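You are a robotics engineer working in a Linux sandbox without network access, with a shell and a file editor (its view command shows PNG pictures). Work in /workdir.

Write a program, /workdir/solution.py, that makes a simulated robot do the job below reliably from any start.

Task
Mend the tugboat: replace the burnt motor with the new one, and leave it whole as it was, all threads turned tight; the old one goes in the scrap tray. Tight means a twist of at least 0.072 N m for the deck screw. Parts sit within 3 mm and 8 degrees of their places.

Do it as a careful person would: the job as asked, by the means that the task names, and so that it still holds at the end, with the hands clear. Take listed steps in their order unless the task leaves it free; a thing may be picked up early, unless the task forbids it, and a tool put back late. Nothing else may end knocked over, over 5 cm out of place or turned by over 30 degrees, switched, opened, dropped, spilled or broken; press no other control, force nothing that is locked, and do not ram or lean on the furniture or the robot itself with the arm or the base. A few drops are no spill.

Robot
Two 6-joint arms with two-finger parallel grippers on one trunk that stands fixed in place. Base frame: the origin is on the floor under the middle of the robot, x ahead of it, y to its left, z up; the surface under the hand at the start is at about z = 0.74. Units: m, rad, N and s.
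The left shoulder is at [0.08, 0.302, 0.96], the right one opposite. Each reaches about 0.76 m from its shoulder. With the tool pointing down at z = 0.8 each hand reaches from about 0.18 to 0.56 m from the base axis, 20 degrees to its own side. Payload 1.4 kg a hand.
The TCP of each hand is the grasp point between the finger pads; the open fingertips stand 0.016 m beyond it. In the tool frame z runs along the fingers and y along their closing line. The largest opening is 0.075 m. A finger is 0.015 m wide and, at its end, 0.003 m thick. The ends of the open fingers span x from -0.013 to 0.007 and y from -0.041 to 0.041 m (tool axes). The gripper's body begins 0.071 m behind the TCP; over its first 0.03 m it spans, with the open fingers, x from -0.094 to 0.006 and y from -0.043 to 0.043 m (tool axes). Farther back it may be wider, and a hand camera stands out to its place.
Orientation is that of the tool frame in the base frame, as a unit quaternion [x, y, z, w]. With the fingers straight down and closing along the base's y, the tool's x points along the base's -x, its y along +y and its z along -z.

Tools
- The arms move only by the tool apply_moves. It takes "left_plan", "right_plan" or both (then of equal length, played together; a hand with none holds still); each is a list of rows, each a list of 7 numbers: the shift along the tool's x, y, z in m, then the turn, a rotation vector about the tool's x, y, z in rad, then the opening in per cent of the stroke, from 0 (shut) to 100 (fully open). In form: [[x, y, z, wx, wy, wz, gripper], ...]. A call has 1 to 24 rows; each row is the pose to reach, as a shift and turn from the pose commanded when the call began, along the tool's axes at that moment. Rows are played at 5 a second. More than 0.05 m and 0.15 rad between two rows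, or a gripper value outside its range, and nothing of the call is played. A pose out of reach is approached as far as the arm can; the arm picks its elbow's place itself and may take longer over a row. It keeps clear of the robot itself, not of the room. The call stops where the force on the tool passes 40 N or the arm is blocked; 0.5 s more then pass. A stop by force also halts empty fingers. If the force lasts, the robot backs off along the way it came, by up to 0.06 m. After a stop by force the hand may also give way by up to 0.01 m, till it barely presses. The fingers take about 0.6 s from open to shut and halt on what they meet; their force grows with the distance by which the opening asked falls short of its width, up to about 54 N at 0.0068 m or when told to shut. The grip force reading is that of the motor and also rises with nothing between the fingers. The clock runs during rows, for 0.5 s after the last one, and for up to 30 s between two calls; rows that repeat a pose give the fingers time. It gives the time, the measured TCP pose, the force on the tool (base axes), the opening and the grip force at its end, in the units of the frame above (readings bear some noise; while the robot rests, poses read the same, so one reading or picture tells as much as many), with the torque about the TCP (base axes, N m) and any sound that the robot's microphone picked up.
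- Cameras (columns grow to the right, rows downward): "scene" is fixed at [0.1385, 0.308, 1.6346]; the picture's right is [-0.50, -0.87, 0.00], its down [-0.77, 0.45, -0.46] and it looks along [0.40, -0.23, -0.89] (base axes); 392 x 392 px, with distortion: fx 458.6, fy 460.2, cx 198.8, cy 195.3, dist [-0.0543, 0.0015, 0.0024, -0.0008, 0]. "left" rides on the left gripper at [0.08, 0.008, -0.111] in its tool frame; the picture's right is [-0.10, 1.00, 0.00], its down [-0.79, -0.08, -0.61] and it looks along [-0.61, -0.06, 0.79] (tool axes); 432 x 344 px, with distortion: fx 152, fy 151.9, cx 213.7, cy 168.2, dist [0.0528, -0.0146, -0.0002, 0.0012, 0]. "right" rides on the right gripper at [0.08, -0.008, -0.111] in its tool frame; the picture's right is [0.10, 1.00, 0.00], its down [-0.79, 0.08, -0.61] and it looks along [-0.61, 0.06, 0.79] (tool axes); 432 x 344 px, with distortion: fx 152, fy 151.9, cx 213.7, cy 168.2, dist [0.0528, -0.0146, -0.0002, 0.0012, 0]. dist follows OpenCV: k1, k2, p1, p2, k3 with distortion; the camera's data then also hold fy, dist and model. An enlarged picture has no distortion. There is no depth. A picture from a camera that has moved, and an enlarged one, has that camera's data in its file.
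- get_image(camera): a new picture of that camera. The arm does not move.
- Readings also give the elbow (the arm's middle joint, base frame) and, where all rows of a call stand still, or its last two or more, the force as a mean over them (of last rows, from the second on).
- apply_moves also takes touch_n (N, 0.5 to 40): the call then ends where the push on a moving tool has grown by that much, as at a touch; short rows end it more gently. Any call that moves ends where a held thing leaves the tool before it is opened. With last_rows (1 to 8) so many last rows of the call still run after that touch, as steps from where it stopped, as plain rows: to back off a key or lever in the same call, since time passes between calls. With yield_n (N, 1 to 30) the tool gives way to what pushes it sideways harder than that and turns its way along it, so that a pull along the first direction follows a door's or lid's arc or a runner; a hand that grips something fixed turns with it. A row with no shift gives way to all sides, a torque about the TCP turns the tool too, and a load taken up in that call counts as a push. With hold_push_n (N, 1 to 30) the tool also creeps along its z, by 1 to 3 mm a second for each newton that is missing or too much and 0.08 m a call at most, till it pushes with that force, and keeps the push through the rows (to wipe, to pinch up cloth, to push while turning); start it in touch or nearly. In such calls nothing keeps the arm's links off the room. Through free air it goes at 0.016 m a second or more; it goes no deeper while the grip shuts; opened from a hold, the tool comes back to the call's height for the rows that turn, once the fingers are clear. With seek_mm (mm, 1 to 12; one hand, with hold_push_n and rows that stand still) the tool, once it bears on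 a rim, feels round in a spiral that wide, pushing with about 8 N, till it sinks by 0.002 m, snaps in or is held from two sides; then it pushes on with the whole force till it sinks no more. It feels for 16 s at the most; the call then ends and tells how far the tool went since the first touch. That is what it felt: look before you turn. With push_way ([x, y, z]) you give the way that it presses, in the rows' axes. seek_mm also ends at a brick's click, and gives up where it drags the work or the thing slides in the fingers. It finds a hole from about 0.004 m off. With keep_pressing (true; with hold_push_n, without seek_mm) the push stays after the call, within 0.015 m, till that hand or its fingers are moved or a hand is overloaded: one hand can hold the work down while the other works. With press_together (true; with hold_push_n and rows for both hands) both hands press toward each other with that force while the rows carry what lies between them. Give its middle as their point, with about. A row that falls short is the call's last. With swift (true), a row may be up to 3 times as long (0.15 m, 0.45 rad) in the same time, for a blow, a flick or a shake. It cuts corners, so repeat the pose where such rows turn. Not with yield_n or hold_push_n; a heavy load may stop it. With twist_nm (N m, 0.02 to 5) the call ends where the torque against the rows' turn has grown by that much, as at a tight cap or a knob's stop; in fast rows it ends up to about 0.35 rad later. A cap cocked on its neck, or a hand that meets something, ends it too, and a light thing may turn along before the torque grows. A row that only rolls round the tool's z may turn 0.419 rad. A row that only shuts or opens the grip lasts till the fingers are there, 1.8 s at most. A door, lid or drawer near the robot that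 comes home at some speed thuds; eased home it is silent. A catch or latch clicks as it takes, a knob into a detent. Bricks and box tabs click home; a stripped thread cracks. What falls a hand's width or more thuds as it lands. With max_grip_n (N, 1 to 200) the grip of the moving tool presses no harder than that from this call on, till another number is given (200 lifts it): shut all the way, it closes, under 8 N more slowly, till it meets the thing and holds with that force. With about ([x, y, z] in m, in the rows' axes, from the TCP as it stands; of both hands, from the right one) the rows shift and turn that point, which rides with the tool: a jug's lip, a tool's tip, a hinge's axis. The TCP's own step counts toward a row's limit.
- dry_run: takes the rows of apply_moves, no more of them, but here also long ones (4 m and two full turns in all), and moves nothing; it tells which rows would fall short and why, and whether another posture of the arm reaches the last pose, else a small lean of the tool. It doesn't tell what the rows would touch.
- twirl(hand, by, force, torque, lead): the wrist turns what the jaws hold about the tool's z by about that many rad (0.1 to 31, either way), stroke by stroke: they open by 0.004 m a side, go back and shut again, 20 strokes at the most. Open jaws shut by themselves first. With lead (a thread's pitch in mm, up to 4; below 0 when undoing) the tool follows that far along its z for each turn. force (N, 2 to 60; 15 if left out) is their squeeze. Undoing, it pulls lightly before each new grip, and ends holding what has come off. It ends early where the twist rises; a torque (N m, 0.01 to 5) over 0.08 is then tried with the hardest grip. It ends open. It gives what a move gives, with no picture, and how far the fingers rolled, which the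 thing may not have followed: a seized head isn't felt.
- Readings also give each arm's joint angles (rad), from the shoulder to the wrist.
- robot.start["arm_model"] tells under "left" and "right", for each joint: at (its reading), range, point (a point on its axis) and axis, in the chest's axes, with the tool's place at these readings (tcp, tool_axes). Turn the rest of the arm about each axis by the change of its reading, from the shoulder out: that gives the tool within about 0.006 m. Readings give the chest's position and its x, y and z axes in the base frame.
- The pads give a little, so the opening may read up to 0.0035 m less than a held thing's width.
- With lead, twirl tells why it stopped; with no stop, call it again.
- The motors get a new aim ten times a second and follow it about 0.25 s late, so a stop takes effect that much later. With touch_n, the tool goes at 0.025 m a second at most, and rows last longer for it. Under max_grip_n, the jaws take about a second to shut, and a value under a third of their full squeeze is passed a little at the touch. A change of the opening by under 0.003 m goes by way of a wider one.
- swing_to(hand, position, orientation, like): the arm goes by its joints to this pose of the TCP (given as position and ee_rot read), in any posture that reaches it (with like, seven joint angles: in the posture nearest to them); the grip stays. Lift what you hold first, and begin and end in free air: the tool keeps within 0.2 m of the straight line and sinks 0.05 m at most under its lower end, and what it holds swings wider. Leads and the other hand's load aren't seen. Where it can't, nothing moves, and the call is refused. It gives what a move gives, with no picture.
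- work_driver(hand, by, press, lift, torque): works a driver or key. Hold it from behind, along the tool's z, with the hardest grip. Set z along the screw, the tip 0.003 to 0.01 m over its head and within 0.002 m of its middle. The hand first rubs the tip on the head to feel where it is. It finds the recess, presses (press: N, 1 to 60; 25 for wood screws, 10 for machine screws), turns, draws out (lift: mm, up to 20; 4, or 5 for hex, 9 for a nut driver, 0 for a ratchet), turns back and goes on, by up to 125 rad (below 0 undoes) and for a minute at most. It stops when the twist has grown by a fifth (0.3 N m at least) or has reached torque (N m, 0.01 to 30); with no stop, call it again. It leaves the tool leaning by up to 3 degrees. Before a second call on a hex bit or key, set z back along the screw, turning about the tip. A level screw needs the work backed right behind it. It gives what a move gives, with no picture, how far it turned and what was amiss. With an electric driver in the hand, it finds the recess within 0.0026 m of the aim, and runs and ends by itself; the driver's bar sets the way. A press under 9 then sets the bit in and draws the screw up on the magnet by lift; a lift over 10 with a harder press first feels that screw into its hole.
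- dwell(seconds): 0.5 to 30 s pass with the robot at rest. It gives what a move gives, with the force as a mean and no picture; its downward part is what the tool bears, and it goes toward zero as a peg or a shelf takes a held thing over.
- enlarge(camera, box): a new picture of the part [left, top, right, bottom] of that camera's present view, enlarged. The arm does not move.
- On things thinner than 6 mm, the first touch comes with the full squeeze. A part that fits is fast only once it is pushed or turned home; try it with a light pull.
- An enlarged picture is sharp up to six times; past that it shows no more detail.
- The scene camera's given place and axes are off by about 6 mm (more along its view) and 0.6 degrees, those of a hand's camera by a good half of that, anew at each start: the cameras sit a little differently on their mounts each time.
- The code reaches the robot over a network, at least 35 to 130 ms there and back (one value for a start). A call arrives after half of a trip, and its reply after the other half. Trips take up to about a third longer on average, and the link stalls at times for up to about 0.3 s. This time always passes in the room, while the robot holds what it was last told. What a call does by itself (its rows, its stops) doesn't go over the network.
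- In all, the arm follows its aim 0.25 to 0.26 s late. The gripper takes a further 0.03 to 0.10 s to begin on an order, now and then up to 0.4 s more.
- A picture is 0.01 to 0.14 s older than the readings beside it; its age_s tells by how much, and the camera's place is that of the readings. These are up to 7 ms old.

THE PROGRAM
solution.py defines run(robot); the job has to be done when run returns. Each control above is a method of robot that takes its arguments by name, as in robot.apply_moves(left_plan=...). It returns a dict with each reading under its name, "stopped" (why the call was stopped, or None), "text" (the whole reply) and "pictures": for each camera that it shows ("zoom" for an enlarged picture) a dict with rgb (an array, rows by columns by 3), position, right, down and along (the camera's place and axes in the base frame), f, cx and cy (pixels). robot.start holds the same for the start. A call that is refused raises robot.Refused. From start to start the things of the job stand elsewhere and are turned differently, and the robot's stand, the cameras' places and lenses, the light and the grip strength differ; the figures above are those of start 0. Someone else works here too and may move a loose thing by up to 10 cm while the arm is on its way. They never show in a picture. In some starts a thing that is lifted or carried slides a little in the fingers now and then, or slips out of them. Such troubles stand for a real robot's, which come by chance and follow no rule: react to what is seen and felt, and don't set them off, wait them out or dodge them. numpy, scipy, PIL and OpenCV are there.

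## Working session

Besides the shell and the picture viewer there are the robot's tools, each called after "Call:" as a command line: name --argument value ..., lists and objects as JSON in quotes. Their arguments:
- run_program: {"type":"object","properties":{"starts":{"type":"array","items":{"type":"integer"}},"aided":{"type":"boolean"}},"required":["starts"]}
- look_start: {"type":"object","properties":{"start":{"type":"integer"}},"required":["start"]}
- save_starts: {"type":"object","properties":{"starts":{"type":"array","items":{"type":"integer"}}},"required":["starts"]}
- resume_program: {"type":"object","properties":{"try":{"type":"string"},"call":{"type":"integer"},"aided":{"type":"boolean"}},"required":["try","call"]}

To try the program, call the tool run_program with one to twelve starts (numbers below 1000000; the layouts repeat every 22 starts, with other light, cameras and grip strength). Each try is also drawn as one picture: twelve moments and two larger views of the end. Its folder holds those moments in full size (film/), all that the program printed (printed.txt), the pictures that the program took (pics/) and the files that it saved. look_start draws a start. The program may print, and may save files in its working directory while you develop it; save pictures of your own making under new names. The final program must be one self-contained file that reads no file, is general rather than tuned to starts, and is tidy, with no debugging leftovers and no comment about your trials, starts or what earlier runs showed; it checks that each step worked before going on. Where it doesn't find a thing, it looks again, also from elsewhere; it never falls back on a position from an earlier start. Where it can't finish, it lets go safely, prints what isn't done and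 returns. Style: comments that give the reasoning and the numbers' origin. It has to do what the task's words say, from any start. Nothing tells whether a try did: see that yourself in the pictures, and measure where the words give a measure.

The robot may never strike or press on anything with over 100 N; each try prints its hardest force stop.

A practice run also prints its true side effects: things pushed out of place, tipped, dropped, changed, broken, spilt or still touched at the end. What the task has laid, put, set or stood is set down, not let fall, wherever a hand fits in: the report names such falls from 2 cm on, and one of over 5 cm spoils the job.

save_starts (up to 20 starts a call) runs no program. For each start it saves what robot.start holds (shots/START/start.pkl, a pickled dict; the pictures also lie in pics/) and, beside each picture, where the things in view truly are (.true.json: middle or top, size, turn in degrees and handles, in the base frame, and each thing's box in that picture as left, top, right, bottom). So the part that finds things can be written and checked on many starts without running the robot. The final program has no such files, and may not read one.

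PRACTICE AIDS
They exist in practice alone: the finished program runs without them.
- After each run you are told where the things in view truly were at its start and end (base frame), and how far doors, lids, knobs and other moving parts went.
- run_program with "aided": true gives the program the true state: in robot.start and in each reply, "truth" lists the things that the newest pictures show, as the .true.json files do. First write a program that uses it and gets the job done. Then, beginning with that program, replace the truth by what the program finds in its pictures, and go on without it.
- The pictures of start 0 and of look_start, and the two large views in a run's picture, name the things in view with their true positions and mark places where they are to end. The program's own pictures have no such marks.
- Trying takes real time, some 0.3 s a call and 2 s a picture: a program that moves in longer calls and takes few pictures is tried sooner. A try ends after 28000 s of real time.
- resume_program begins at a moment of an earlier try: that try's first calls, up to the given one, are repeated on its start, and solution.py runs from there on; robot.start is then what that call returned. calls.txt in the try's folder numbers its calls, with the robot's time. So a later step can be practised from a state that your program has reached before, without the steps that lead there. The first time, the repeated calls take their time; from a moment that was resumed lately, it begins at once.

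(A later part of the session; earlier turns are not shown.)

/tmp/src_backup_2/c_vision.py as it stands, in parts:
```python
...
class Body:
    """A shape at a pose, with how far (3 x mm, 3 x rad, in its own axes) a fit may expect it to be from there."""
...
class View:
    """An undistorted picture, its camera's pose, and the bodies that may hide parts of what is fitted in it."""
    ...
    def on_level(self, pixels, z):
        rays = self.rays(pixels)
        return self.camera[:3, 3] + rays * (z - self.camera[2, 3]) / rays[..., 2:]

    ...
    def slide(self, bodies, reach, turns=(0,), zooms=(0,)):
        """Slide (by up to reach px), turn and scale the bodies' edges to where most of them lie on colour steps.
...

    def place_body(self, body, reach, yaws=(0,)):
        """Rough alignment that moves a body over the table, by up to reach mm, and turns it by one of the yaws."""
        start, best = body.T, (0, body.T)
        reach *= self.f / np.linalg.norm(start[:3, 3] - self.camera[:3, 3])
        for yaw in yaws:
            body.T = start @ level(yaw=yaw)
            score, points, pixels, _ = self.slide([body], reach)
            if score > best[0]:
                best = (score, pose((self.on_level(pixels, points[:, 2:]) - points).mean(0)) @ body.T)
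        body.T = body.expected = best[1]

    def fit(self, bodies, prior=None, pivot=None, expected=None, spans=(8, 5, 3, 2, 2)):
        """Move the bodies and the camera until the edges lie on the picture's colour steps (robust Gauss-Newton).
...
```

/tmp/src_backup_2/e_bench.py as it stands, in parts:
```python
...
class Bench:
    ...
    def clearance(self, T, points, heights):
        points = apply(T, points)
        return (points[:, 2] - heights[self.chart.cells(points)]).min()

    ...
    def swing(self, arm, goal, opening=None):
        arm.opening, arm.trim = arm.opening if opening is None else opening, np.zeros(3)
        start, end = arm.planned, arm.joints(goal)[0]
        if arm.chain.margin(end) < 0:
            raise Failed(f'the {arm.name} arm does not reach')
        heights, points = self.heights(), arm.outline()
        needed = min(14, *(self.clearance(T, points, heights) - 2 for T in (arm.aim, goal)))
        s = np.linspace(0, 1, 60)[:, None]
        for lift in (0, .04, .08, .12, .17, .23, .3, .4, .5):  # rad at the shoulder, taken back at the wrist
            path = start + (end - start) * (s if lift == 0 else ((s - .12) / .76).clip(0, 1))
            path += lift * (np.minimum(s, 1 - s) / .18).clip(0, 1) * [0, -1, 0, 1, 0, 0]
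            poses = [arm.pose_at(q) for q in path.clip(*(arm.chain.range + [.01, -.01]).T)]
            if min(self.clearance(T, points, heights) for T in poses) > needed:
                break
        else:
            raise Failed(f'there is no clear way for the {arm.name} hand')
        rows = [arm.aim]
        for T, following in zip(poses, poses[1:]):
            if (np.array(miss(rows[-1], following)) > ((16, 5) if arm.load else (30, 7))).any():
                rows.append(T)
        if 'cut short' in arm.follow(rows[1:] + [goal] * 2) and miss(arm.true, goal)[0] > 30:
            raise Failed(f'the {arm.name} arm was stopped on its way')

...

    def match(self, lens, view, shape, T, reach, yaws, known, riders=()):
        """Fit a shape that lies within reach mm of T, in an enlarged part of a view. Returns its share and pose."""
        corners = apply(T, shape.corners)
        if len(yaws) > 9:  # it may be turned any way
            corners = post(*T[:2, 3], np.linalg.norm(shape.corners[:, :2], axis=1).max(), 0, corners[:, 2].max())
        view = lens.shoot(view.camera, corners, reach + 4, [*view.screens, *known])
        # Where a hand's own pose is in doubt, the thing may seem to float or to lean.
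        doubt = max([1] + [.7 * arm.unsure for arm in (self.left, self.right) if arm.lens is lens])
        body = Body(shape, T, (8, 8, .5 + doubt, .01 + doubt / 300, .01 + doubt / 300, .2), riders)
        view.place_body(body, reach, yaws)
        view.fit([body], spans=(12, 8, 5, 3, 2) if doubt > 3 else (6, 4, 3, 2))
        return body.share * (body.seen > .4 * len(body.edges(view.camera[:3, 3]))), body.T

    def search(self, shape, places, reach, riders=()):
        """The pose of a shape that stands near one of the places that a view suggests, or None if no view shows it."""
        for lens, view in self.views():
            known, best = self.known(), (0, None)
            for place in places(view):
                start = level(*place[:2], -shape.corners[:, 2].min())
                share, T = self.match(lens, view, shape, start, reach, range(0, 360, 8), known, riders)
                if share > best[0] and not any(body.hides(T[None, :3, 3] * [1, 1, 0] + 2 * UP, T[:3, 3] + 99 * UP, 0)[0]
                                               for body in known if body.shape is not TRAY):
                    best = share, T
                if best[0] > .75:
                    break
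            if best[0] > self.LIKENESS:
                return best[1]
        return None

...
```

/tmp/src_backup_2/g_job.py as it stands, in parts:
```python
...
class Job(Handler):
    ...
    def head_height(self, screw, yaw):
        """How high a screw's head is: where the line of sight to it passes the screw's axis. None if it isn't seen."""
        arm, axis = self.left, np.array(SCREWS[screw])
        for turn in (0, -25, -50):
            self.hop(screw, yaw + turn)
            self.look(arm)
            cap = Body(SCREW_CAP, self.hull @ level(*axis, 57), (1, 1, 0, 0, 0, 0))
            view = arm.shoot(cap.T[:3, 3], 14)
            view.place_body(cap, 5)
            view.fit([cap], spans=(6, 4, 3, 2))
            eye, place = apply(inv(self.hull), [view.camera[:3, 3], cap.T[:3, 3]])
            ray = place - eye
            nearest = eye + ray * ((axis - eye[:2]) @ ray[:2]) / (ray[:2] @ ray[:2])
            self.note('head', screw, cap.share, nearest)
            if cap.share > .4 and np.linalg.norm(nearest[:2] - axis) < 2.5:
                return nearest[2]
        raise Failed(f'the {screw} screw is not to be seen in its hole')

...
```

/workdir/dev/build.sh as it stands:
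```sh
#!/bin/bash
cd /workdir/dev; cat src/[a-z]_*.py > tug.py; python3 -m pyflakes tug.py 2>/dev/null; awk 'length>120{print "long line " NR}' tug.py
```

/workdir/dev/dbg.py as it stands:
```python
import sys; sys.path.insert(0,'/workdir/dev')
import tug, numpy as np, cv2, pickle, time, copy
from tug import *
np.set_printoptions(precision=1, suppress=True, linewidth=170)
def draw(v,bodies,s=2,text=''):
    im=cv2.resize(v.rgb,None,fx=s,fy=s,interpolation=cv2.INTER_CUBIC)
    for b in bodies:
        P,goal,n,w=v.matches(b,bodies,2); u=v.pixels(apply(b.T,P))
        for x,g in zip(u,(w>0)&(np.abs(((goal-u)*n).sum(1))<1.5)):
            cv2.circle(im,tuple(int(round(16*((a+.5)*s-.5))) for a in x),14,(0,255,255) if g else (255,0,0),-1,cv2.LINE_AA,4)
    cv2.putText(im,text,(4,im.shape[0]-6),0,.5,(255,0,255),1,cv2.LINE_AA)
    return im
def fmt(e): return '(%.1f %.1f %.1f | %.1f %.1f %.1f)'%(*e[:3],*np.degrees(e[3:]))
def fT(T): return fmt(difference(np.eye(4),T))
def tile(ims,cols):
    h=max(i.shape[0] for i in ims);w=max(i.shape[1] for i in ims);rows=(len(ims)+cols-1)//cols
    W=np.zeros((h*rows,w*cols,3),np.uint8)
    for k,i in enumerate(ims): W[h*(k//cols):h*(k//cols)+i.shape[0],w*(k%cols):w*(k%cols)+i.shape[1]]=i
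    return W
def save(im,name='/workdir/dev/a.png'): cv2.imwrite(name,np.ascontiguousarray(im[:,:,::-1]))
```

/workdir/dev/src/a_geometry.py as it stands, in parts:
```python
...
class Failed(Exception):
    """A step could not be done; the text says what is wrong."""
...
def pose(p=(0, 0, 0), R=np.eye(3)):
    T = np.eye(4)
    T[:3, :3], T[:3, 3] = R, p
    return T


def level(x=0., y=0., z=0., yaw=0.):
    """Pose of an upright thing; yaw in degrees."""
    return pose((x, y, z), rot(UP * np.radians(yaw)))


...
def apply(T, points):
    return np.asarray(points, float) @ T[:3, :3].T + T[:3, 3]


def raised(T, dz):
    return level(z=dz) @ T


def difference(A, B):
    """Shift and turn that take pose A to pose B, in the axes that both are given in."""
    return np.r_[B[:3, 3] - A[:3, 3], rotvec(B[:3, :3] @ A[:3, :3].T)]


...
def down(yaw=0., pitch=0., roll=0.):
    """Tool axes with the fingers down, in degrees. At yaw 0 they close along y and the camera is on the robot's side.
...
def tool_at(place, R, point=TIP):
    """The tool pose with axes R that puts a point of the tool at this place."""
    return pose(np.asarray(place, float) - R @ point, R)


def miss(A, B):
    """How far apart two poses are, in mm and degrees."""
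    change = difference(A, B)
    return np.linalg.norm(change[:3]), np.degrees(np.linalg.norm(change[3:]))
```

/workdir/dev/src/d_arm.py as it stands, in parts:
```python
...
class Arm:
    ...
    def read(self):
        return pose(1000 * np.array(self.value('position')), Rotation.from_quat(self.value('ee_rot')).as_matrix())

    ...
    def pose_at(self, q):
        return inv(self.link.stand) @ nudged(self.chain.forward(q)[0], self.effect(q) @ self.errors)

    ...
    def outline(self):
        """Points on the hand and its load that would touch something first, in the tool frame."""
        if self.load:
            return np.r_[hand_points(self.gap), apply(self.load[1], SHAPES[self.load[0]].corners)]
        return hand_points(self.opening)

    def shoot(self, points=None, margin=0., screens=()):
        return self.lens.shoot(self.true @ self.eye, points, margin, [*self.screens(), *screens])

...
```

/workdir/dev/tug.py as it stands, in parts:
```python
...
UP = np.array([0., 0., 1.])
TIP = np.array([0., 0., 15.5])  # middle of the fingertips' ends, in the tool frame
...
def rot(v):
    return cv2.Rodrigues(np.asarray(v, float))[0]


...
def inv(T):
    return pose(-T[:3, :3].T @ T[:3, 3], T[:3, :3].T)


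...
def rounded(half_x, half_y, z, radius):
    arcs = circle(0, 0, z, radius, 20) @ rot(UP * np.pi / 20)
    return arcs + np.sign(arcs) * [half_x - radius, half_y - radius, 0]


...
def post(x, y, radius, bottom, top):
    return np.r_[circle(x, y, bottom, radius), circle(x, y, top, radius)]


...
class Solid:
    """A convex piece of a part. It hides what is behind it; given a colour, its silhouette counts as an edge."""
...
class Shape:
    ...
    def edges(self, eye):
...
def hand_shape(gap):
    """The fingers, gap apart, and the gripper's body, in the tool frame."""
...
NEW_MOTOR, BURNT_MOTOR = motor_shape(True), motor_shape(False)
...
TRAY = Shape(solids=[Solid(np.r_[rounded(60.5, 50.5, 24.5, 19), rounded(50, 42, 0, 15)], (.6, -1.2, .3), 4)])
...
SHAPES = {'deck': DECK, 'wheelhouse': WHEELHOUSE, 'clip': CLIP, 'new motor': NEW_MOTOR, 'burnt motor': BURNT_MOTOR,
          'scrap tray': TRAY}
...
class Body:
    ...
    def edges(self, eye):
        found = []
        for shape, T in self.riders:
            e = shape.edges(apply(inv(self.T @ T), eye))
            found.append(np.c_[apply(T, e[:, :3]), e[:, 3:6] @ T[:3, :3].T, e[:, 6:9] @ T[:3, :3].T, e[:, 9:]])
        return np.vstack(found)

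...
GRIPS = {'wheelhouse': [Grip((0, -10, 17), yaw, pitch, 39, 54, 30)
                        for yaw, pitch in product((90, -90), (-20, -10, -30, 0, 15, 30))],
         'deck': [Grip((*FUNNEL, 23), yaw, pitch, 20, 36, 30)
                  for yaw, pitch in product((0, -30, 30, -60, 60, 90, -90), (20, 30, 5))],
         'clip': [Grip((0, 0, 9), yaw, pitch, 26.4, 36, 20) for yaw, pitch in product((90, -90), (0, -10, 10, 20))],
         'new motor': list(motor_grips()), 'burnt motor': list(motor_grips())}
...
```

View /workdir/dev/a.png

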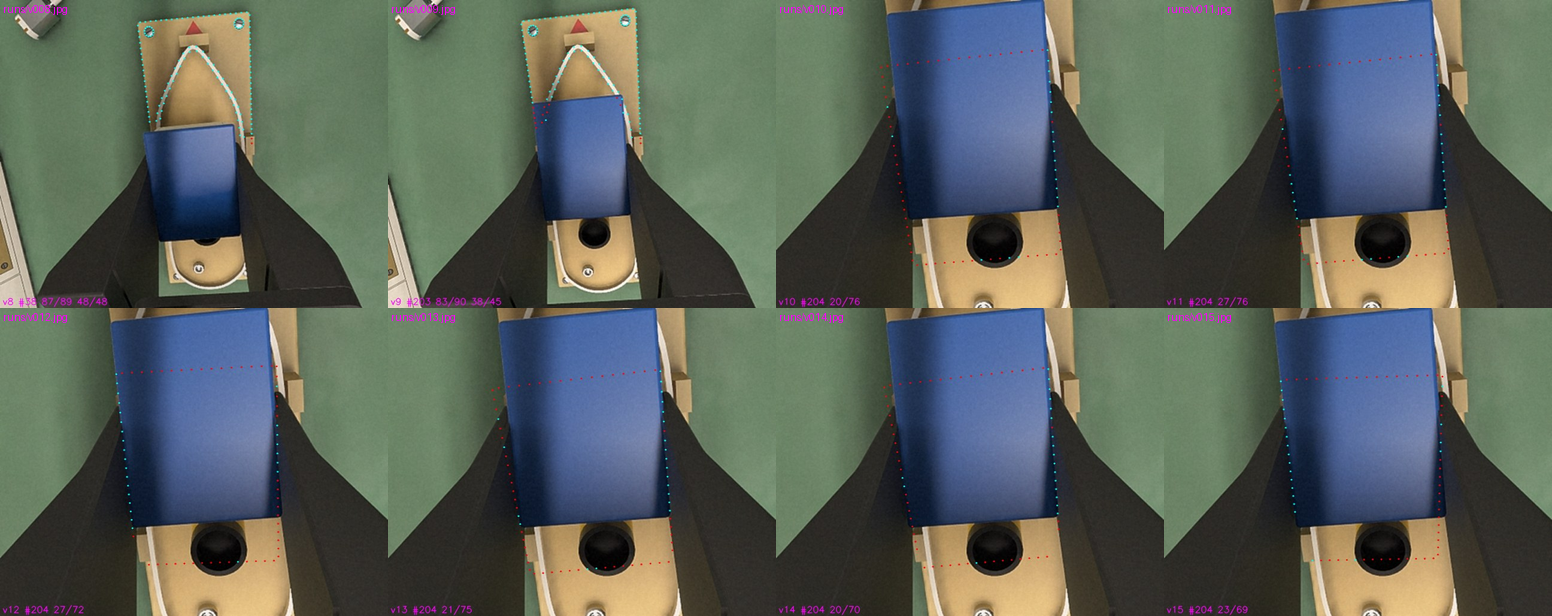

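```bash
cd /workdir/dev; cat > ed.py <<'E'
def sub(f,a,b,c=1):
    f='/workdir/dev/src/'+f; s=open(f).read(); assert s.count(a)>=1,(f,a); assert c==0 or s.count(a)==1,('many',f,a); open(f,'w').write(s.replace(a,b))
def block(f,start,end,new):
    """replace from the line holding start up to (not including) the line holding end"""
    f='/workdir/dev/src/'+f; s=open(f).read(); assert s.count(start)==1,(f,start,s.count(start)); i=s.rfind('\n',0,s.index(start))+1
    j=len(s) if end is None else s.rfind('\n',0,s.index(end,s.index(start)+len(start)))+1
    open(f,'w').write(s[:i]+new+s[j:])
E
python3 - <<'E'
from ed import *
block('c_vision.py','def place_body','def fit','''    def place_body(self, body, reach, starts):
        """Rough alignment: shift a body by up to reach mm in x and y, from that of the start poses which fits best."""
        best = (0, body.T)
        reach *= self.f / np.linalg.norm(body.T[:3, 3] - self.camera[:3, 3])
        for body.T in starts:
            score, points, pixels, _ = self.slide([body], reach)
            if score > best[0]:
                best = (score, pose((self.on_level(pixels, points[:, 2:]) - points).mean(0)) @ body.T)
        body.T = body.expected = best[1]

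''')
sub('e_bench.py','view.place_body(body, reach, yaws)','view.place_body(body, reach, [T @ level(yaw=yaw) for yaw in yaws])')
sub('g_job.py','view.place_body(cap, 5)','view.place_body(cap, 5, [cap.T])')
E
./build.sh; cat > t_load.py <<'E'
from dbg import *
import re,glob,collections
def cases(pat='/workdir/runs/042_*'):
    for d in sorted(glob.glob(pat)):
        L=open(d+'/log.txt').read().split('\n')
        for i,l in enumerate(L):
            if 'check_load' in l and l.startswith('#'):
                j=i+1; v=int(re.match(r'\s+v(\d+)',L[j]).group(1))
                while re.match(r'\s+v\d+',L[j]): j+=1
                x=[float(a) for a in re.findall(r'-?\d+\.\d',L[j])]; T=inv(pose(x[:3],rot(np.radians(x[3:]))))
                name=[m.group(1) for y in L[j+1:j+4] for m in [re.match(r'\s+T@\d+ ([a-z ]+) \[',y)] if m and 'hull' not in y][0]
                name={'boat deck':'deck','motor clip':'clip'}.get(name,name)
                rgb,f,c,cam,Ts=pickle.load(open(f'{d}/v{v:03d}.pkl','rb'))
                yield d[-7:],v,name,T,Ts[0],(dict(rgb=rgb,f=f,cx=c[0],cy=c[1]),cam)
def check(view,shape,T):
    best,load=.45,None
    for tilts in ((),(0,),(.12,.24,.36),(-.12,-.24,-.36)):
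        body=Body(shape,T,(1.5,1.5,1.5,.04,.04,.06))
        if tilts: view.place_body(body,12,[tool_at(TIP+sink*UP,rot([0,tilt,0]))@T for tilt in tilts for sink in(-1,2,5,8,11)])
        view.fit([body],spans=(14,9,6,4,3,2))
        if body.share>best and abs(body.T[1,3]-T[1,3])<3: best,load=body.share+.08,body.T
        if best>.9: break
    return load,best-.08
if __name__=='__main__':
    rng=np.random.default_rng(0); R=collections.defaultdict(list); t0=time.time()
    for k,(d,v,name,T,T1,(pic,cam)) in enumerate(cases()):
        if k%2: continue
        view=View(pic,cam,[Body(hand_shape(GRIPS[name][0].width),np.eye(4))])
        for size in (.3,1):
            s=size*np.array([rng.uniform(-8,8),0,rng.uniform(-1,8)]); tilt=size*rng.uniform(-.26,.26)
            A=inv(tool_at(TIP+s,rot([0,tilt,0])))@T1
            L,share=check(view,SHAPES[name],A)
            R[name,size].append('X' if L is None else '%.0f/%.0f'%miss(L,T1))
    for k,v in sorted(R.items()): print(k,' '.join(v))
    print(time.time()-t0)
E
python3 t_load.py
```

```text
('burnt motor', 0.3) 1/4 0/1 3/1 0/3 0/0 0/3 1/1 0/0 2/1 0/1 0/3 1/3 0/0 1/5 0/2 0/0 2/1 0/0 0/1 1/1 1/2 0/1 1/0 0/1 1/1 1/0 1/3 0/0 2/9 4/14
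('burnt motor', 1) 2/5 0/6 X 2/2 5/2 5/2 3/1 4/6 9/4 4/11 X 3/0 11/6 2/10 0/3 7/9 7/12 4/13 7/18 0/1 3/11 2/2 2/1 5/15 2/3 1/0 3/14 2/2 1/8 5/6
('clip', 0.3) 1/1 1/1 0/1 0/1 1/3 1/2 1/1 0/1 0/1 1/3 0/1 0/0 0/1 0/0 1/2 1/3
('clip', 1) 1/2 5/4 1/0 2/5 0/2 0/1 2/8 2/7 5/1 8/25 0/1 1/4 2/12 0/1 9/8 6/6
('deck', 0.3) 0/0 0/0 0/0 0/0 1/1 0/0 1/0 0/0 0/0 0/0 0/0 0/0 0/0 0/0
('deck', 1) 0/0 0/0 1/1 1/1 0/1 0/0 1/0 0/0 0/0 0/0 1/0 0/0 3/2 1/1
('new motor', 0.3) 0/0 1/4 2/1 0/0 3/1 0/1 0/4 0/1 1/0 0/0 1/0
('new motor', 1) X 2/6 3/7 0/0 5/3 1/1 0/5 1/2 4/19 2/1 5/11
('wheelhouse', 0.3) 1/2 1/1 8/13 2/3 1/1 0/0 1/1 0/0 0/0 0/1 0/0 1/1 0/0 2/3 1/2 0/0 0/0
('wheelhouse', 1) 1/1 2/2 5/8 3/5 9/12 3/3 2/3 9/8 1/0 0/0 1/0 1/2 0/1 1/2 3/4 1/1 0/0
38.473745346069336
```

```bash
cd /workdir/dev; python3 - <<'E'
from ed import *
# B: the tray shows its own distance
block('e_bench.py','def match','def search','''    def match(self, lens, view, shape, T, reach, yaws, known, riders=()):
        """Fit a shape that lies within reach mm of T, in an enlarged part of a view. Returns its share and pose."""
        corners, near = apply(T, shape.corners), len(yaws) < 9
        if not near:  # it may be turned any way
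            corners = post(*T[:2, 3], np.linalg.norm(shape.corners[:, :2], axis=1).max(), 0, corners[:, 2].max())
        view = lens.shoot(view.camera, corners, reach + 4, [*view.screens, *known])
        # Where a hand's own pose is in doubt, the thing may seem to float or to lean. Only the tray is large enough
        # to tell its height by its size.
        doubt = max([1] + [.7 * arm.unsure for arm in (self.left, self.right) if arm.lens is lens])
        heights = (0, 5, -5, 10, -10, 15, -15) if near and shape is TRAY else (0,)
        body = Body(shape, T, (8, 8, .5 + doubt, .01 + doubt / 300, .01 + doubt / 300, .2), riders)
        view.place_body(body, reach, [raised(T, z) @ level(yaw=yaw) for z, yaw in product(heights, yaws)])
        view.fit([body], spans=(12, 8, 5, 3, 2) if lens is not self.scene else (6, 4, 3, 2))
        return body.share * (body.seen > .4 * len(body.edges(view.camera[:3, 3]))), body.T

''')
# D
block('e_bench.py','heights, points = self.heights(), arm.outline()','rows = [arm.aim]','''        heights, points, s, best = self.heights(), arm.outline(), np.linspace(0, 1, 60)[:, None], (-np.inf, None)
        for lift in (0, .04, .08, .12, .17, .23, .3, .4, .5):  # rad at the shoulder, taken back at the wrist
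            path = start + (end - start) * (s if lift == 0 else ((s - .12) / .76).clip(0, 1))
            path += lift * (np.minimum(s, 1 - s) / .18).clip(0, 1) * [0, -1, 0, 1, 0, 0]
            poses = [arm.pose_at(q) for q in path.clip(*(arm.chain.range + [.01, -.01]).T)]
            clear = [self.clearance(T, points, heights) for T in poses]
            spare = min(clear) - min(14, clear[0] - 2, clear[-1] - 2)
            if spare > best[0] + 1 or spare > 0:
                best = spare, poses
            if spare > 0:
                break
        spare, poses = best
        if spare < -25:  # up to this, the heights may just be on the safe side
            raise Failed(f'there is no clear way for the {arm.name} hand')
''')
E
./build.sh; grep -n 'FAIL' /workdir/runs/042_*/printed.txt | cut -c1-200; grep -n -A12 'scrap$' /workdir/runs/042_start9/log.txt | cut -c1-160 | head -80
```

```text
/workdir/runs/042_start1/printed.txt:9:FAIL Failed('neither hand can take the clip where it lies')
/workdir/runs/042_start11/printed.txt:7:FAIL Failed('there is no room to put the burnt motor down')
/workdir/runs/042_start12/printed.txt:7:FAIL Failed('the scrap tray does not stay where it is')
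/workdir/runs/042_start2/printed.txt:7:FAIL Failed('there is no clear way for the left hand')
/workdir/runs/042_start3/printed.txt:9:FAIL Failed('there is no clear way for the left hand')
/workdir/runs/042_start4/printed.txt:7:FAIL Failed('the scrap tray does not stay where it is')
/workdir/runs/042_start5/printed.txt:7:FAIL Failed('the left arm does not reach')
/workdir/runs/042_start7/printed.txt:4:FAIL Failed('the left arm does not reach')
/workdir/runs/042_start9/printed.txt:7:FAIL Failed('the scrap tray does not stay where it is')
334:#275 scrap
335-#275 .fetch burnt motor
336-#275 ..park left
337-#275 ...travel left (-14.2 167.1 54.7 | -127.4 127.0 0.7)
338-#276 ...check_load left
339-      v50 59/72 cam (-0.0 0.0 0.0 | -0.0 0.0 0.0) body (3.3 -0.2 12.1 | 127.2 -127.2 -0.7)
340-   load (-0.2 3.2 12.1 | -127.2 127.2 0.7)
341-   T@276 tugboat hull [-1. -1. 36.] yaw -90.0 tilt 0 [ 8. 63.]
342-   T@276 burnt motor [-16. 167.  43.] yaw 90.0 tilt 1 [35. 51.]
343-      v51 60/71 29/29 cam (0.8 -2.0 0.5 | -0.1 -0.1 -0.2) body (-0.7 -1.3 0.0 | 0.0 -0.1 0.1)
344-   #280 move left tip [-15.9 151.6  39.5] off (-1.6 0.3 0.4 | 0.0 0.1 -0.1) F [ 5.8  0.8 -1.9] M [-0.05, 0.06, -0.07] gap 19.0 ff 21.5
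345-#280 ...lay_down left (-14.0 148.0 7.5 | 0.0 0.0 0.0)
346-   #282 press(5, 5) left tip [-13.1 152.1   3.3] off (1.1 0.8 -0.4 | 0.1 0.0 0.2) F [-5.1 -1.7  2.3] M [-0.02, -0.04, -0.04] gap 19.0 ff 21.2
--
533:  File "/workdir/dev/tug.py", line 1290, in scrap
534-    raise Failed('the scrap tray does not stay where it is')
535-tug.Failed: the scrap tray does not stay where it is
536-FAIL Failed('the scrap tray does not stay where it is')
537-SNAP fail at call 412 pics 157 clock 670.2
```

```bash
cd /workdir/dev; cat > t_tray.py <<'E'
from dbg import *
import re,glob
ims=[]
for d in sorted(glob.glob('/workdir/runs/042_*')):
    J,n,truth=pickle.load(open(d+'/snap_0.pkl','rb')); T0=J.loose['scrap tray']
    txt=open(d+'/log.txt').read()
    if '===== 6' not in txt: continue
    txt=txt.split('===== 6')[1].split('===== 7')[0]
    for m in re.finditer(r'v(\d+) (\d+)/(\d+) cam',txt):
        rgb,f,c,cam,Ts=pickle.load(open(f'{d}/v{int(m.group(1)):03d}.pkl','rb'))
        if np.linalg.norm(Ts[0][:2,3]-T0[:2,3])>40 or cam[2,3]>300 or cam[2,3]<0: continue
        arm=J.left; hand=Body(hand_shape(19),cam@inv(arm.eye))
        view=View(dict(rgb=rgb,f=f,cx=c[0],cy=c[1]),cam,[hand])
        body=Body(TRAY,T0,(8,8,3,.02,.02,.2))
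        view.place_body(body,20,[raised(T0,z)@level(yaw=y) for z in(0,5,-5,10,-10,15,-15) for y in range(-16,17,8)])
        view.fit([body],spans=(12,8,5,3,2))
        print(d[-7:],m.group(0),'->',body.matched,body.seen,fmt(difference(T0,body.T)))
        ims.append(draw(view,[body],.9,d[-7:]+' '+m.group(1)))
save(tile(ims[:30],5))
E
python3 t_tray.py
```

```text
_start0 v63 54/81 cam -> 69 81 (0.0 -5.7 -8.3 | -0.4 -0.7 0.1)
_start1 v82 66/97 cam -> 35 103 (17.8 -11.5 -13.8 | -0.1 -0.1 0.2)
start12 v68 44/104 cam -> 51 111 (-2.0 -8.7 -4.9 | -0.2 0.5 1.3)
start12 v69 57/104 cam -> 62 111 (-2.2 -8.4 -5.2 | -0.6 0.3 1.0)
start12 v80 95/110 cam -> 93 110 (5.7 -6.3 -3.4 | 0.6 0.6 -0.1)
start12 v92 43/99 cam -> 46 104 (4.3 -5.4 -3.9 | -0.6 -0.0 1.1)
start12 v93 46/103 cam -> 61 103 (9.9 -7.7 -5.9 | 0.0 0.0 1.0)
start12 v104 96/110 cam -> 95 110 (4.8 -5.8 -2.7 | 0.7 0.5 -0.1)
start12 v116 43/102 cam -> 48 104 (4.1 -4.6 -4.4 | -0.5 -0.0 1.3)
start12 v117 47/102 cam -> 48 104 (3.6 -4.8 -4.5 | -0.5 -0.1 1.2)
start12 v128 93/110 cam -> 94 110 (5.9 -5.3 -4.5 | 0.9 0.5 -0.1)
start12 v132 44/103 cam -> 64 105 (5.8 -7.4 -5.7 | 0.4 0.4 1.3)
start12 v133 49/103 cam -> 53 109 (2.1 -5.2 -4.8 | -0.5 0.1 1.5)
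start12 v144 94/110 cam -> 91 110 (4.9 -4.9 -3.6 | 0.9 0.5 -0.1)
start12 v148 39/102 cam -> 46 102 (4.4 -5.1 -4.3 | -0.5 0.0 1.1)
start12 v149 55/98 cam -> 53 102 (3.5 -5.0 -4.2 | -0.5 -0.2 1.5)
start12 v160 91/110 cam -> 94 110 (5.6 -6.0 -3.1 | 0.7 0.5 0.0)
start13 v83 70/80 cam -> 74 84 (-2.9 2.7 -2.3 | 0.0 0.6 -0.5)
_start2 v74 39/86 cam -> 41 92 (11.2 -16.6 -1.2 | 0.0 -0.3 -0.0)
_start2 v75 35/85 cam -> 41 93 (13.4 -18.8 -2.2 | 0.1 -0.2 1.2)
_start2 v88 63/108 cam -> 58 108 (3.3 -5.3 -4.0 | -0.2 0.0 -0.1)
_start2 v104 39/95 cam -> 59 102 (2.0 -2.0 3.6 | -0.8 0.0 0.1)
_start2 v105 67/95 cam -> 69 102 (1.9 -2.3 3.1 | -0.7 0.1 -0.2)
_start2 v117 41/95 cam -> 47 102 (0.5 -5.2 3.5 | -0.6 -0.1 0.2)
_start2 v118 51/96 cam -> 51 103 (0.3 -6.0 2.7 | -0.6 -0.1 0.9)
_start2 v131 59/108 cam -> 63 108 (0.3 0.9 -0.1 | -0.4 0.3 -0.5)
_start2 v137 56/108 cam -> 29 82 (23.7 5.4 -14.0 | 0.2 -0.1 0.2)
_start2 v144 62/102 cam -> 60 102 (3.0 0.5 -3.1 | -0.1 -0.2 -0.2)
_start2 v159 49/99 cam -> 52 108 (1.1 -2.5 0.9 | -0.3 -0.3 0.4)
_start2 v160 49/100 cam -> 72 108 (7.3 -11.9 -2.2 | -0.1 -0.2 0.7)
_start2 v173 62/108 cam -> 61 108 (-0.6 1.8 0.5 | -0.2 -0.0 -0.0)
_start2 v179 55/108 cam -> 29 83 (22.8 4.4 -13.9 | 0.1 -0.1 -0.1)
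_start2 v186 62/102 cam -> 60 102 (2.9 0.7 -3.0 | -0.1 -0.2 -0.2)
_start3 v80 57/96 cam -> 75 103 (2.1 -9.6 6.6 | -0.5 0.2 0.0)
_start3 v92 59/98 cam -> 69 105 (4.6 -11.3 3.9 | -0.8 -0.6 -0.1)
_start4 v66 6/90 cam -> 9 102 (28.0 -20.8 -3.9 | 0.1 -0.1 -15.9)
_start4 v76 19/85 cam -> 10 88 (20.7 -14.7 -4.0 | 0.2 -0.1 -15.3)
_start4 v77 29/85 cam -> 47 86 (19.7 -10.5 2.3 | -0.9 0.0 -0.8)
_start4 v84 73/108 cam -> 46 108 (9.8 -13.4 -9.1 | -1.1 -0.5 -1.7)
_start4 v92 18/81 cam -> 47 87 (9.5 -7.1 5.0 | -0.4 -0.3 -0.7)
_start4 v93 31/86 cam -> 48 87 (10.8 -7.8 4.2 | -0.6 -0.1 -1.1)
_start4 v100 76/108 cam -> 51 108 (26.5 -19.9 -12.1 | -1.3 0.8 -2.1)
_start4 v108 18/82 cam -> 43 87 (16.2 -9.9 1.5 | -1.3 -0.2 -1.1)
_start4 v109 27/84 cam -> 48 89 (15.8 -10.0 1.8 | -1.5 0.0 -1.1)
_start4 v116 73/108 cam -> 53 108 (26.7 -19.5 -12.1 | -1.3 0.8 -2.1)
_start4 v132 47/87 cam -> 44 87 (13.6 -10.3 2.3 | -1.3 0.1 -1.2)
_start4 v133 30/85 cam -> 45 87 (13.5 -10.6 1.9 | -1.2 -0.0 -1.0)
_start4 v140 73/108 cam -> 55 108 (26.6 -19.5 -12.0 | -1.4 0.8 -2.2)
_start8 v67 13/83 cam -> 61 87 (1.1 -14.6 3.3 | 0.1 -1.2 0.4)
_start8 v68 47/85 cam -> 51 86 (1.3 -21.4 -2.3 | -1.6 1.0 -0.6)
_start8 v79 72/108 cam -> 75 108 (-9.1 8.9 4.6 | -0.3 -0.2 0.1)
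_start8 v85 18/84 cam -> 57 89 (6.2 -18.2 -0.4 | -0.3 -1.0 -0.0)
_start8 v86 38/87 cam -> 37 90 (8.7 -16.6 -0.2 | -0.6 -0.7 3.2)
_start8 v94 70/108 cam -> 75 108 (3.7 -2.6 -0.6 | -0.0 0.5 -0.4)
_start8 v101 18/85 cam -> 60 90 (7.0 -18.6 -0.0 | -0.3 -1.2 0.0)
_start8 v102 39/87 cam -> 35 88 (7.8 -17.1 0.5 | -0.3 -1.0 1.3)
_start8 v111 69/108 cam -> 72 108 (-8.4 8.6 4.7 | -0.2 -0.6 0.6)
_start8 v117 51/87 cam -> 52 94 (-1.7 -4.3 3.6 | -0.8 0.1 -0.6)
_start9 v67 45/89 cam -> 69 93 (5.6 -13.9 3.5 | -1.1 -0.9 0.2)
_start9 v68 35/92 cam -> 72 93 (5.5 -13.7 3.5 | -1.0 -0.9 0.2)
_start9 v82 96/110 cam -> 96 110 (2.4 -2.0 -2.0 | -0.4 -0.6 0.0)
_start9 v94 4/99 cam -> 54 104 (-1.5 -6.2 7.0 | -0.1 -0.2 -0.4)
_start9 v95 41/96 cam -> 49 104 (-1.6 -15.4 3.9 | -0.3 -0.9 -0.1)
_start9 v108 94/110 cam -> 94 110 (2.2 -2.3 -2.1 | -0.3 -0.6 -0.0)
_start9 v120 6/97 cam -> 54 102 (-1.6 -6.7 7.6 | 0.0 -0.4 -0.5)
_start9 v121 41/94 cam -> 64 102 (-1.5 -7.1 7.2 | -0.0 -0.4 -0.6)
_start9 v134 98/110 cam -> 96 110 (2.1 -2.1 -2.3 | -0.5 -0.6 0.0)
_start9 v146 12/99 cam -> 57 104 (-2.0 -7.3 8.2 | -0.1 -0.3 -0.6)
_start9 v147 36/95 cam -> 51 104 (-5.8 -2.4 9.5 | 0.7 -1.3 -0.6)
_start9 v160 95/110 cam -> 95 110 (2.4 -2.2 -2.0 | -0.4 -0.7 0.0)
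_start9 v172 4/99 cam -> 62 104 (-0.6 -9.2 7.0 | -0.5 -0.1 -0.6)
_start9 v173 66/97 cam -> 62 104 (-1.6 -7.9 7.3 | -0.1 -0.3 -0.8)
```

View /workdir/dev/a.png

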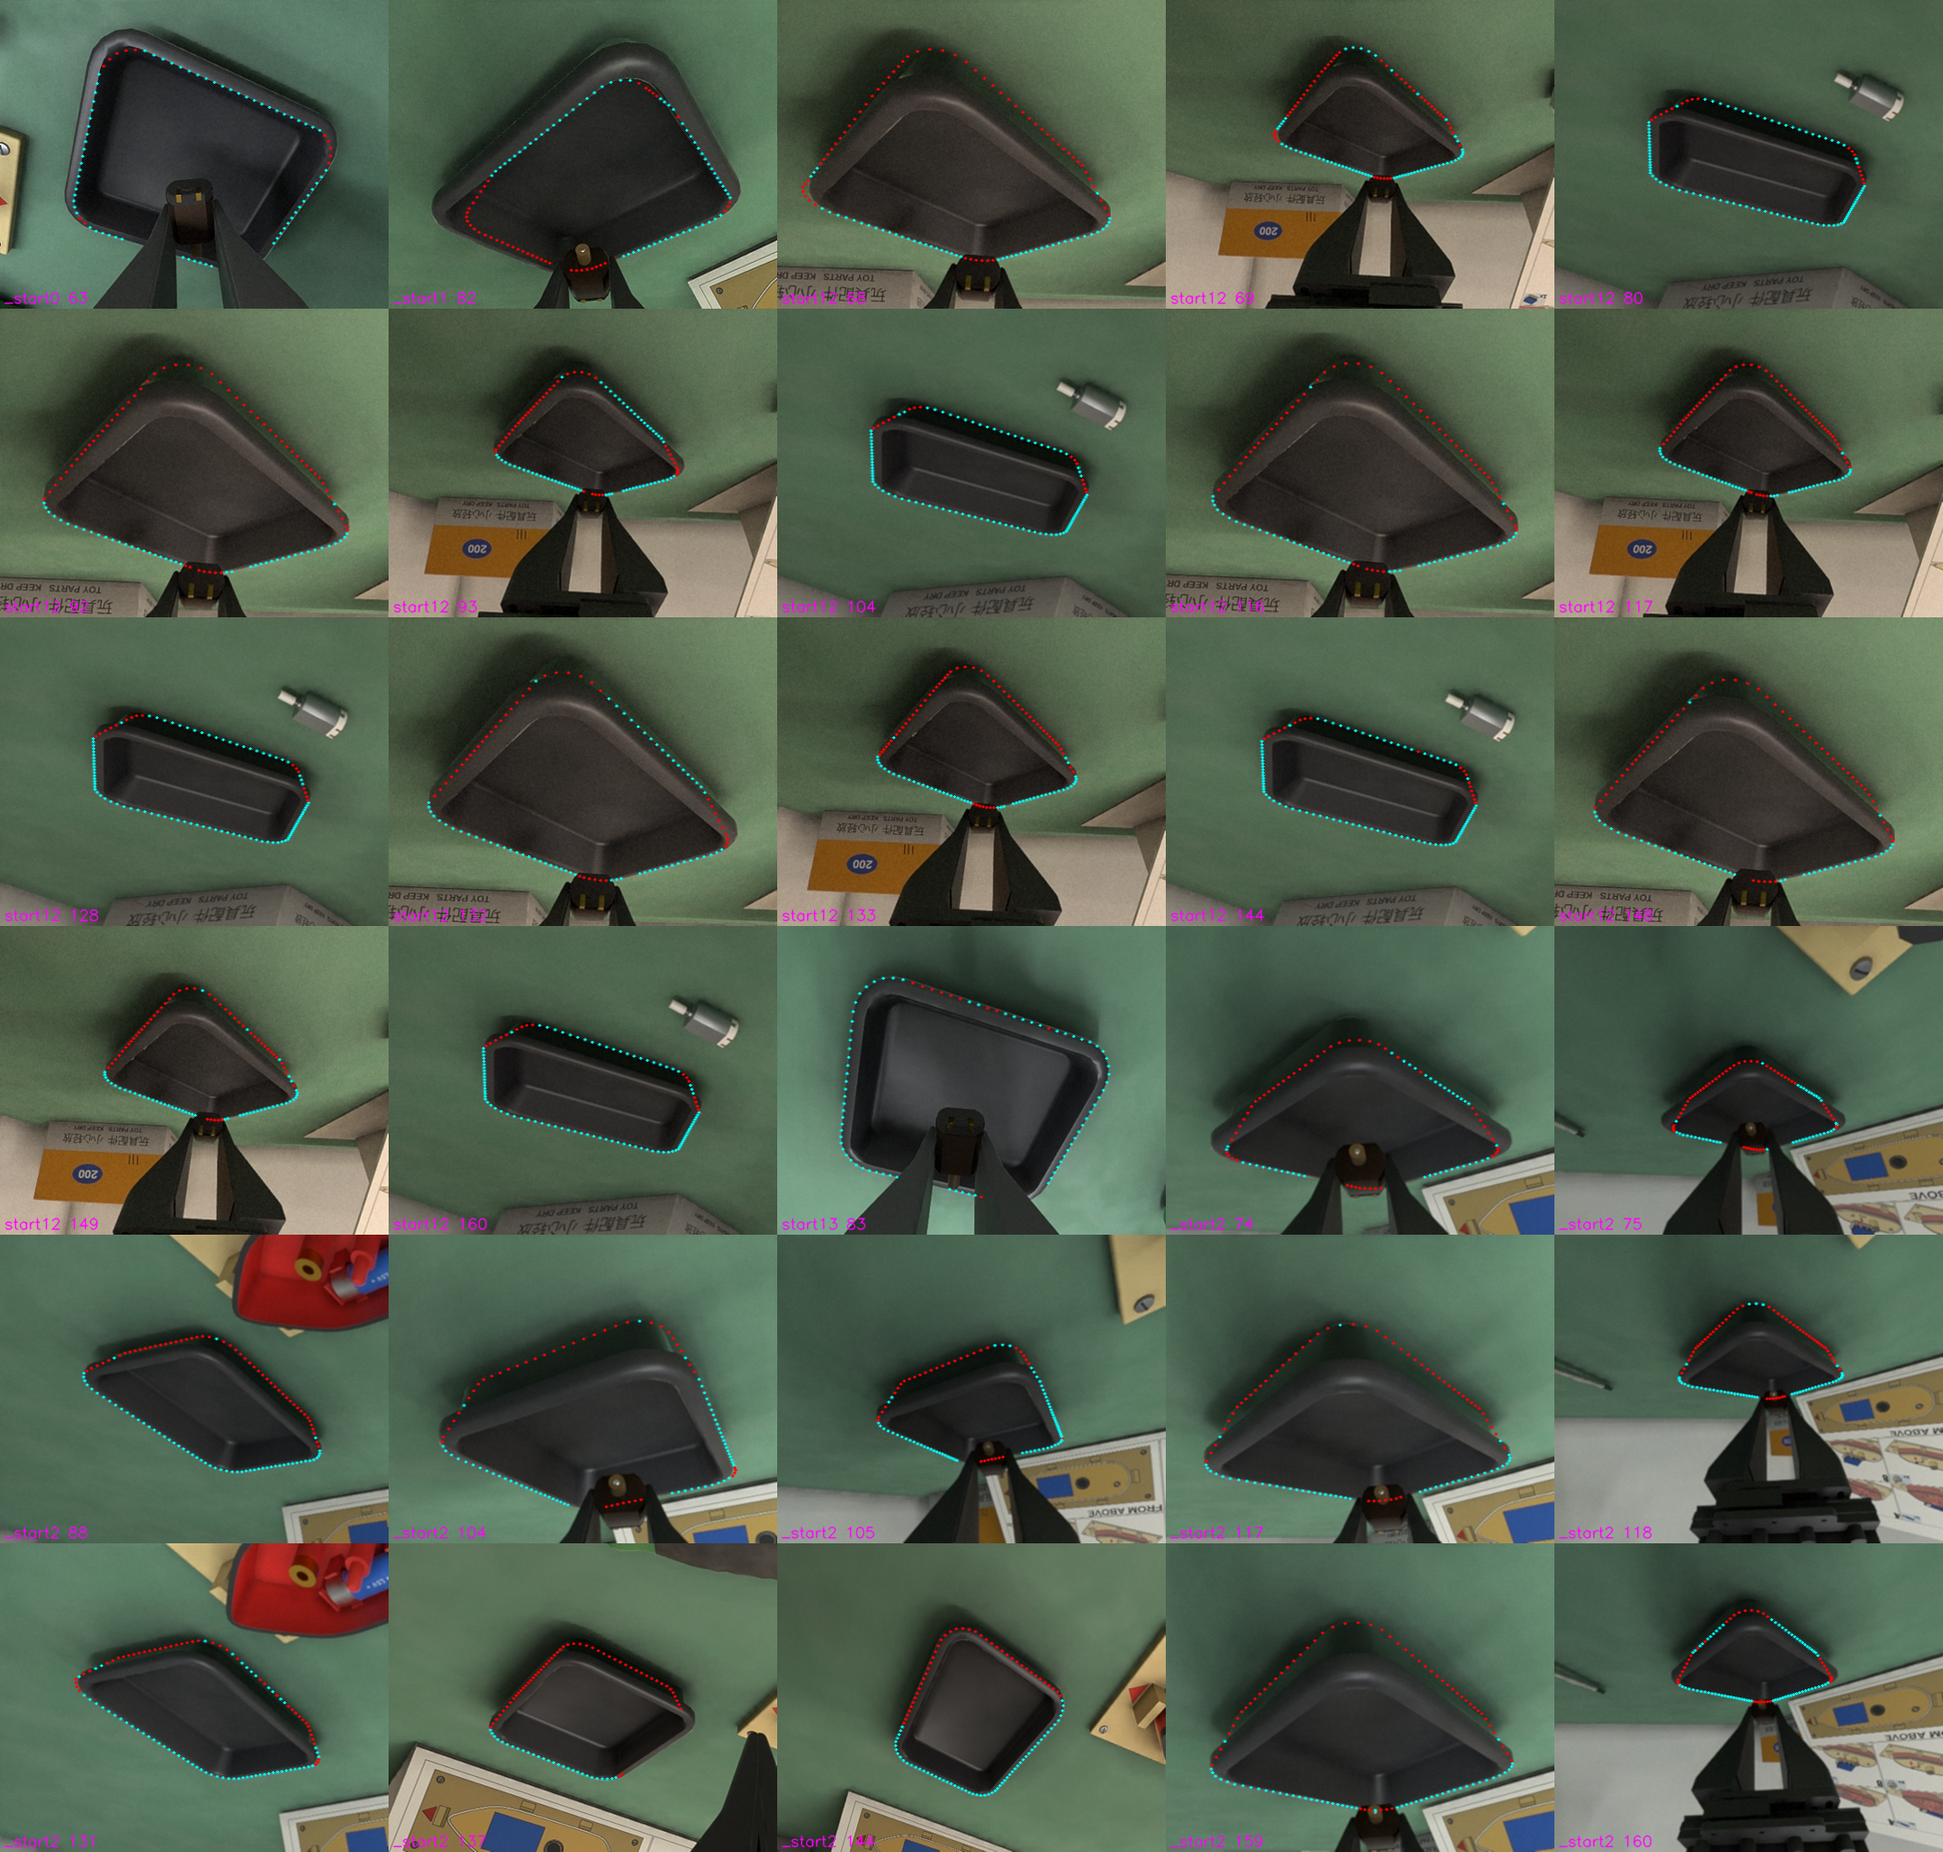

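```bash
cd /workdir/dev; cat > t_tray.py <<'E'
from dbg import *
import re,glob
C=[]
for d in sorted(glob.glob('/workdir/runs/042_*')):
    J,n,truth=pickle.load(open(d+'/snap_0.pkl','rb')); T0=J.loose['scrap tray']
    txt=open(d+'/log.txt').read()
    if '===== 6' not in txt: continue
    txt=txt.split('===== 6')[1].split('===== 7')[0]; k=0
    for m in re.finditer(r'v(\d+) (\d+)/(\d+) cam',txt):
        rgb,f,c,cam,Ts=pickle.load(open(f'{d}/v{int(m.group(1)):03d}.pkl','rb'))
        if np.linalg.norm(Ts[0][:2,3]-T0[:2,3])>40 or cam[2,3]>300 or cam[2,3]<0: continue
        k+=1
        if k>5: break
        hand=Body(hand_shape(19),cam@inv(J.left.eye),riders=[(BURNT_MOTOR,pose((0,0,12))@pose(R=inv(pose(R=down(90,40)))[:3,:3]))])
        C.append((d[-7:]+' '+m.group(1),T0,View(dict(rgb=rgb,f=f,cx=c[0],cy=c[1]),cam,[hand])))
for col,lo,hi,a,b,r in (((.6,-1,.4),20,24.5,60.5,50.5,19),((1.2,-2,.8),20,24.5,60.5,50.5,19),((1.2,-2,.8),22,24,60,50,18),((1.2,-2.1,.8),21,24,60,50,18)):
    S=Shape(solids=[Solid(np.r_[rounded(a,b,lo,r),rounded(a-1,b-1,hi,r-1)],col,4)])
    ims=[];out=[];off=[]
    for tag,T0,view in C:
        body=Body(S,T0,(8,8,3,.02,.02,.2))
        view.place_body(body,20,[raised(T0,z)@level(yaw=y) for z in(0,5,-5,10,-10,15,-15) for y in range(-16,17,8)])
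        view.fit([body],spans=(12,8,5,3,2)); out.append(body.share); off.append(body.T[2,3])
        ims.append(draw(view,[body],.9,tag))
    print(col,lo,hi,np.mean(out),' '.join('%.0f'%(100*x) for x in out)); print(np.array(off))
    if lo==22: save(tile(ims[:30],5))
E
python3 t_tray.py
```

```text
(0.6, -1, 0.4) 20 24.5 0.7081980297298037 75 75 72 76 66 74 75 64 74 73 72 75 76 72 71 28 39 42 61 69 86 92 80 89 87 67 68 74 76 78
[ 1.8  0.1 -4.7 -4.4  2.2 -2.2 -2.4  0.3  4.4  4.  -0.6  4.3  4.1  7.8  7.4  4.6 14.2 15.  -0.1  7.2  7.5  6.5 -0.1  5.2  5.5  7.6  7.5  0.8  7.6  7.3]
(1.2, -2, 0.8) 20 24.5 0.8292628306522022 88 97 76 91 80 87 68 90 90 96 96 83 78 73 84 92 46 54 89 50 88 96 88 84 95 69 88 89 91 90
[ 1.8 -0.  -4.2 -4.3  0.4 -2.2  0.1  0.1  4.5  3.9 -0.4  4.2  4.   7.9  7.5 12.6 11.7 11.  -1.7  9.1  7.4  7.  -2.2  6.   5.   7.6  7.5  0.8  7.5  7.4]
(1.2, -2, 0.8) 22 24 0.7588219114922455 61 87 79 82 71 74 76 86 30 89 89 72 74 64 69 75 74 79 71 57 83 88 80 80 89 69 67 88 85 90
[ 4.   1.6 -3.3 -3.6  2.2 -1.3 -0.4  1.5 -1.5  3.9  2.6  5.2  4.9  9.   8.5 15.6  8.   8.8  2.8  7.3  9.4  8.6  5.8  7.7  7.   8.7  8.5  2.6  8.9  8.9]
(1.2, -2.1, 0.8) 21 24 0.762652855936464 65 61 81 84 70 80 78 93 82 95 82 73 74 65 64 83 56 67 50 76 83 93 74 86 89 61 67 83 87 88
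[ 3.9 -2.1 -3.5 -3.8  3.6 -1.1 -1.3  1.6  5.9  4.4  2.1  5.1  4.7  8.9  8.6 15.  11.5 10.8 -3.8  8.2  8.8  8.  -1.6  7.3  7.2  8.8  8.5  2.8  8.7  8.6]
```

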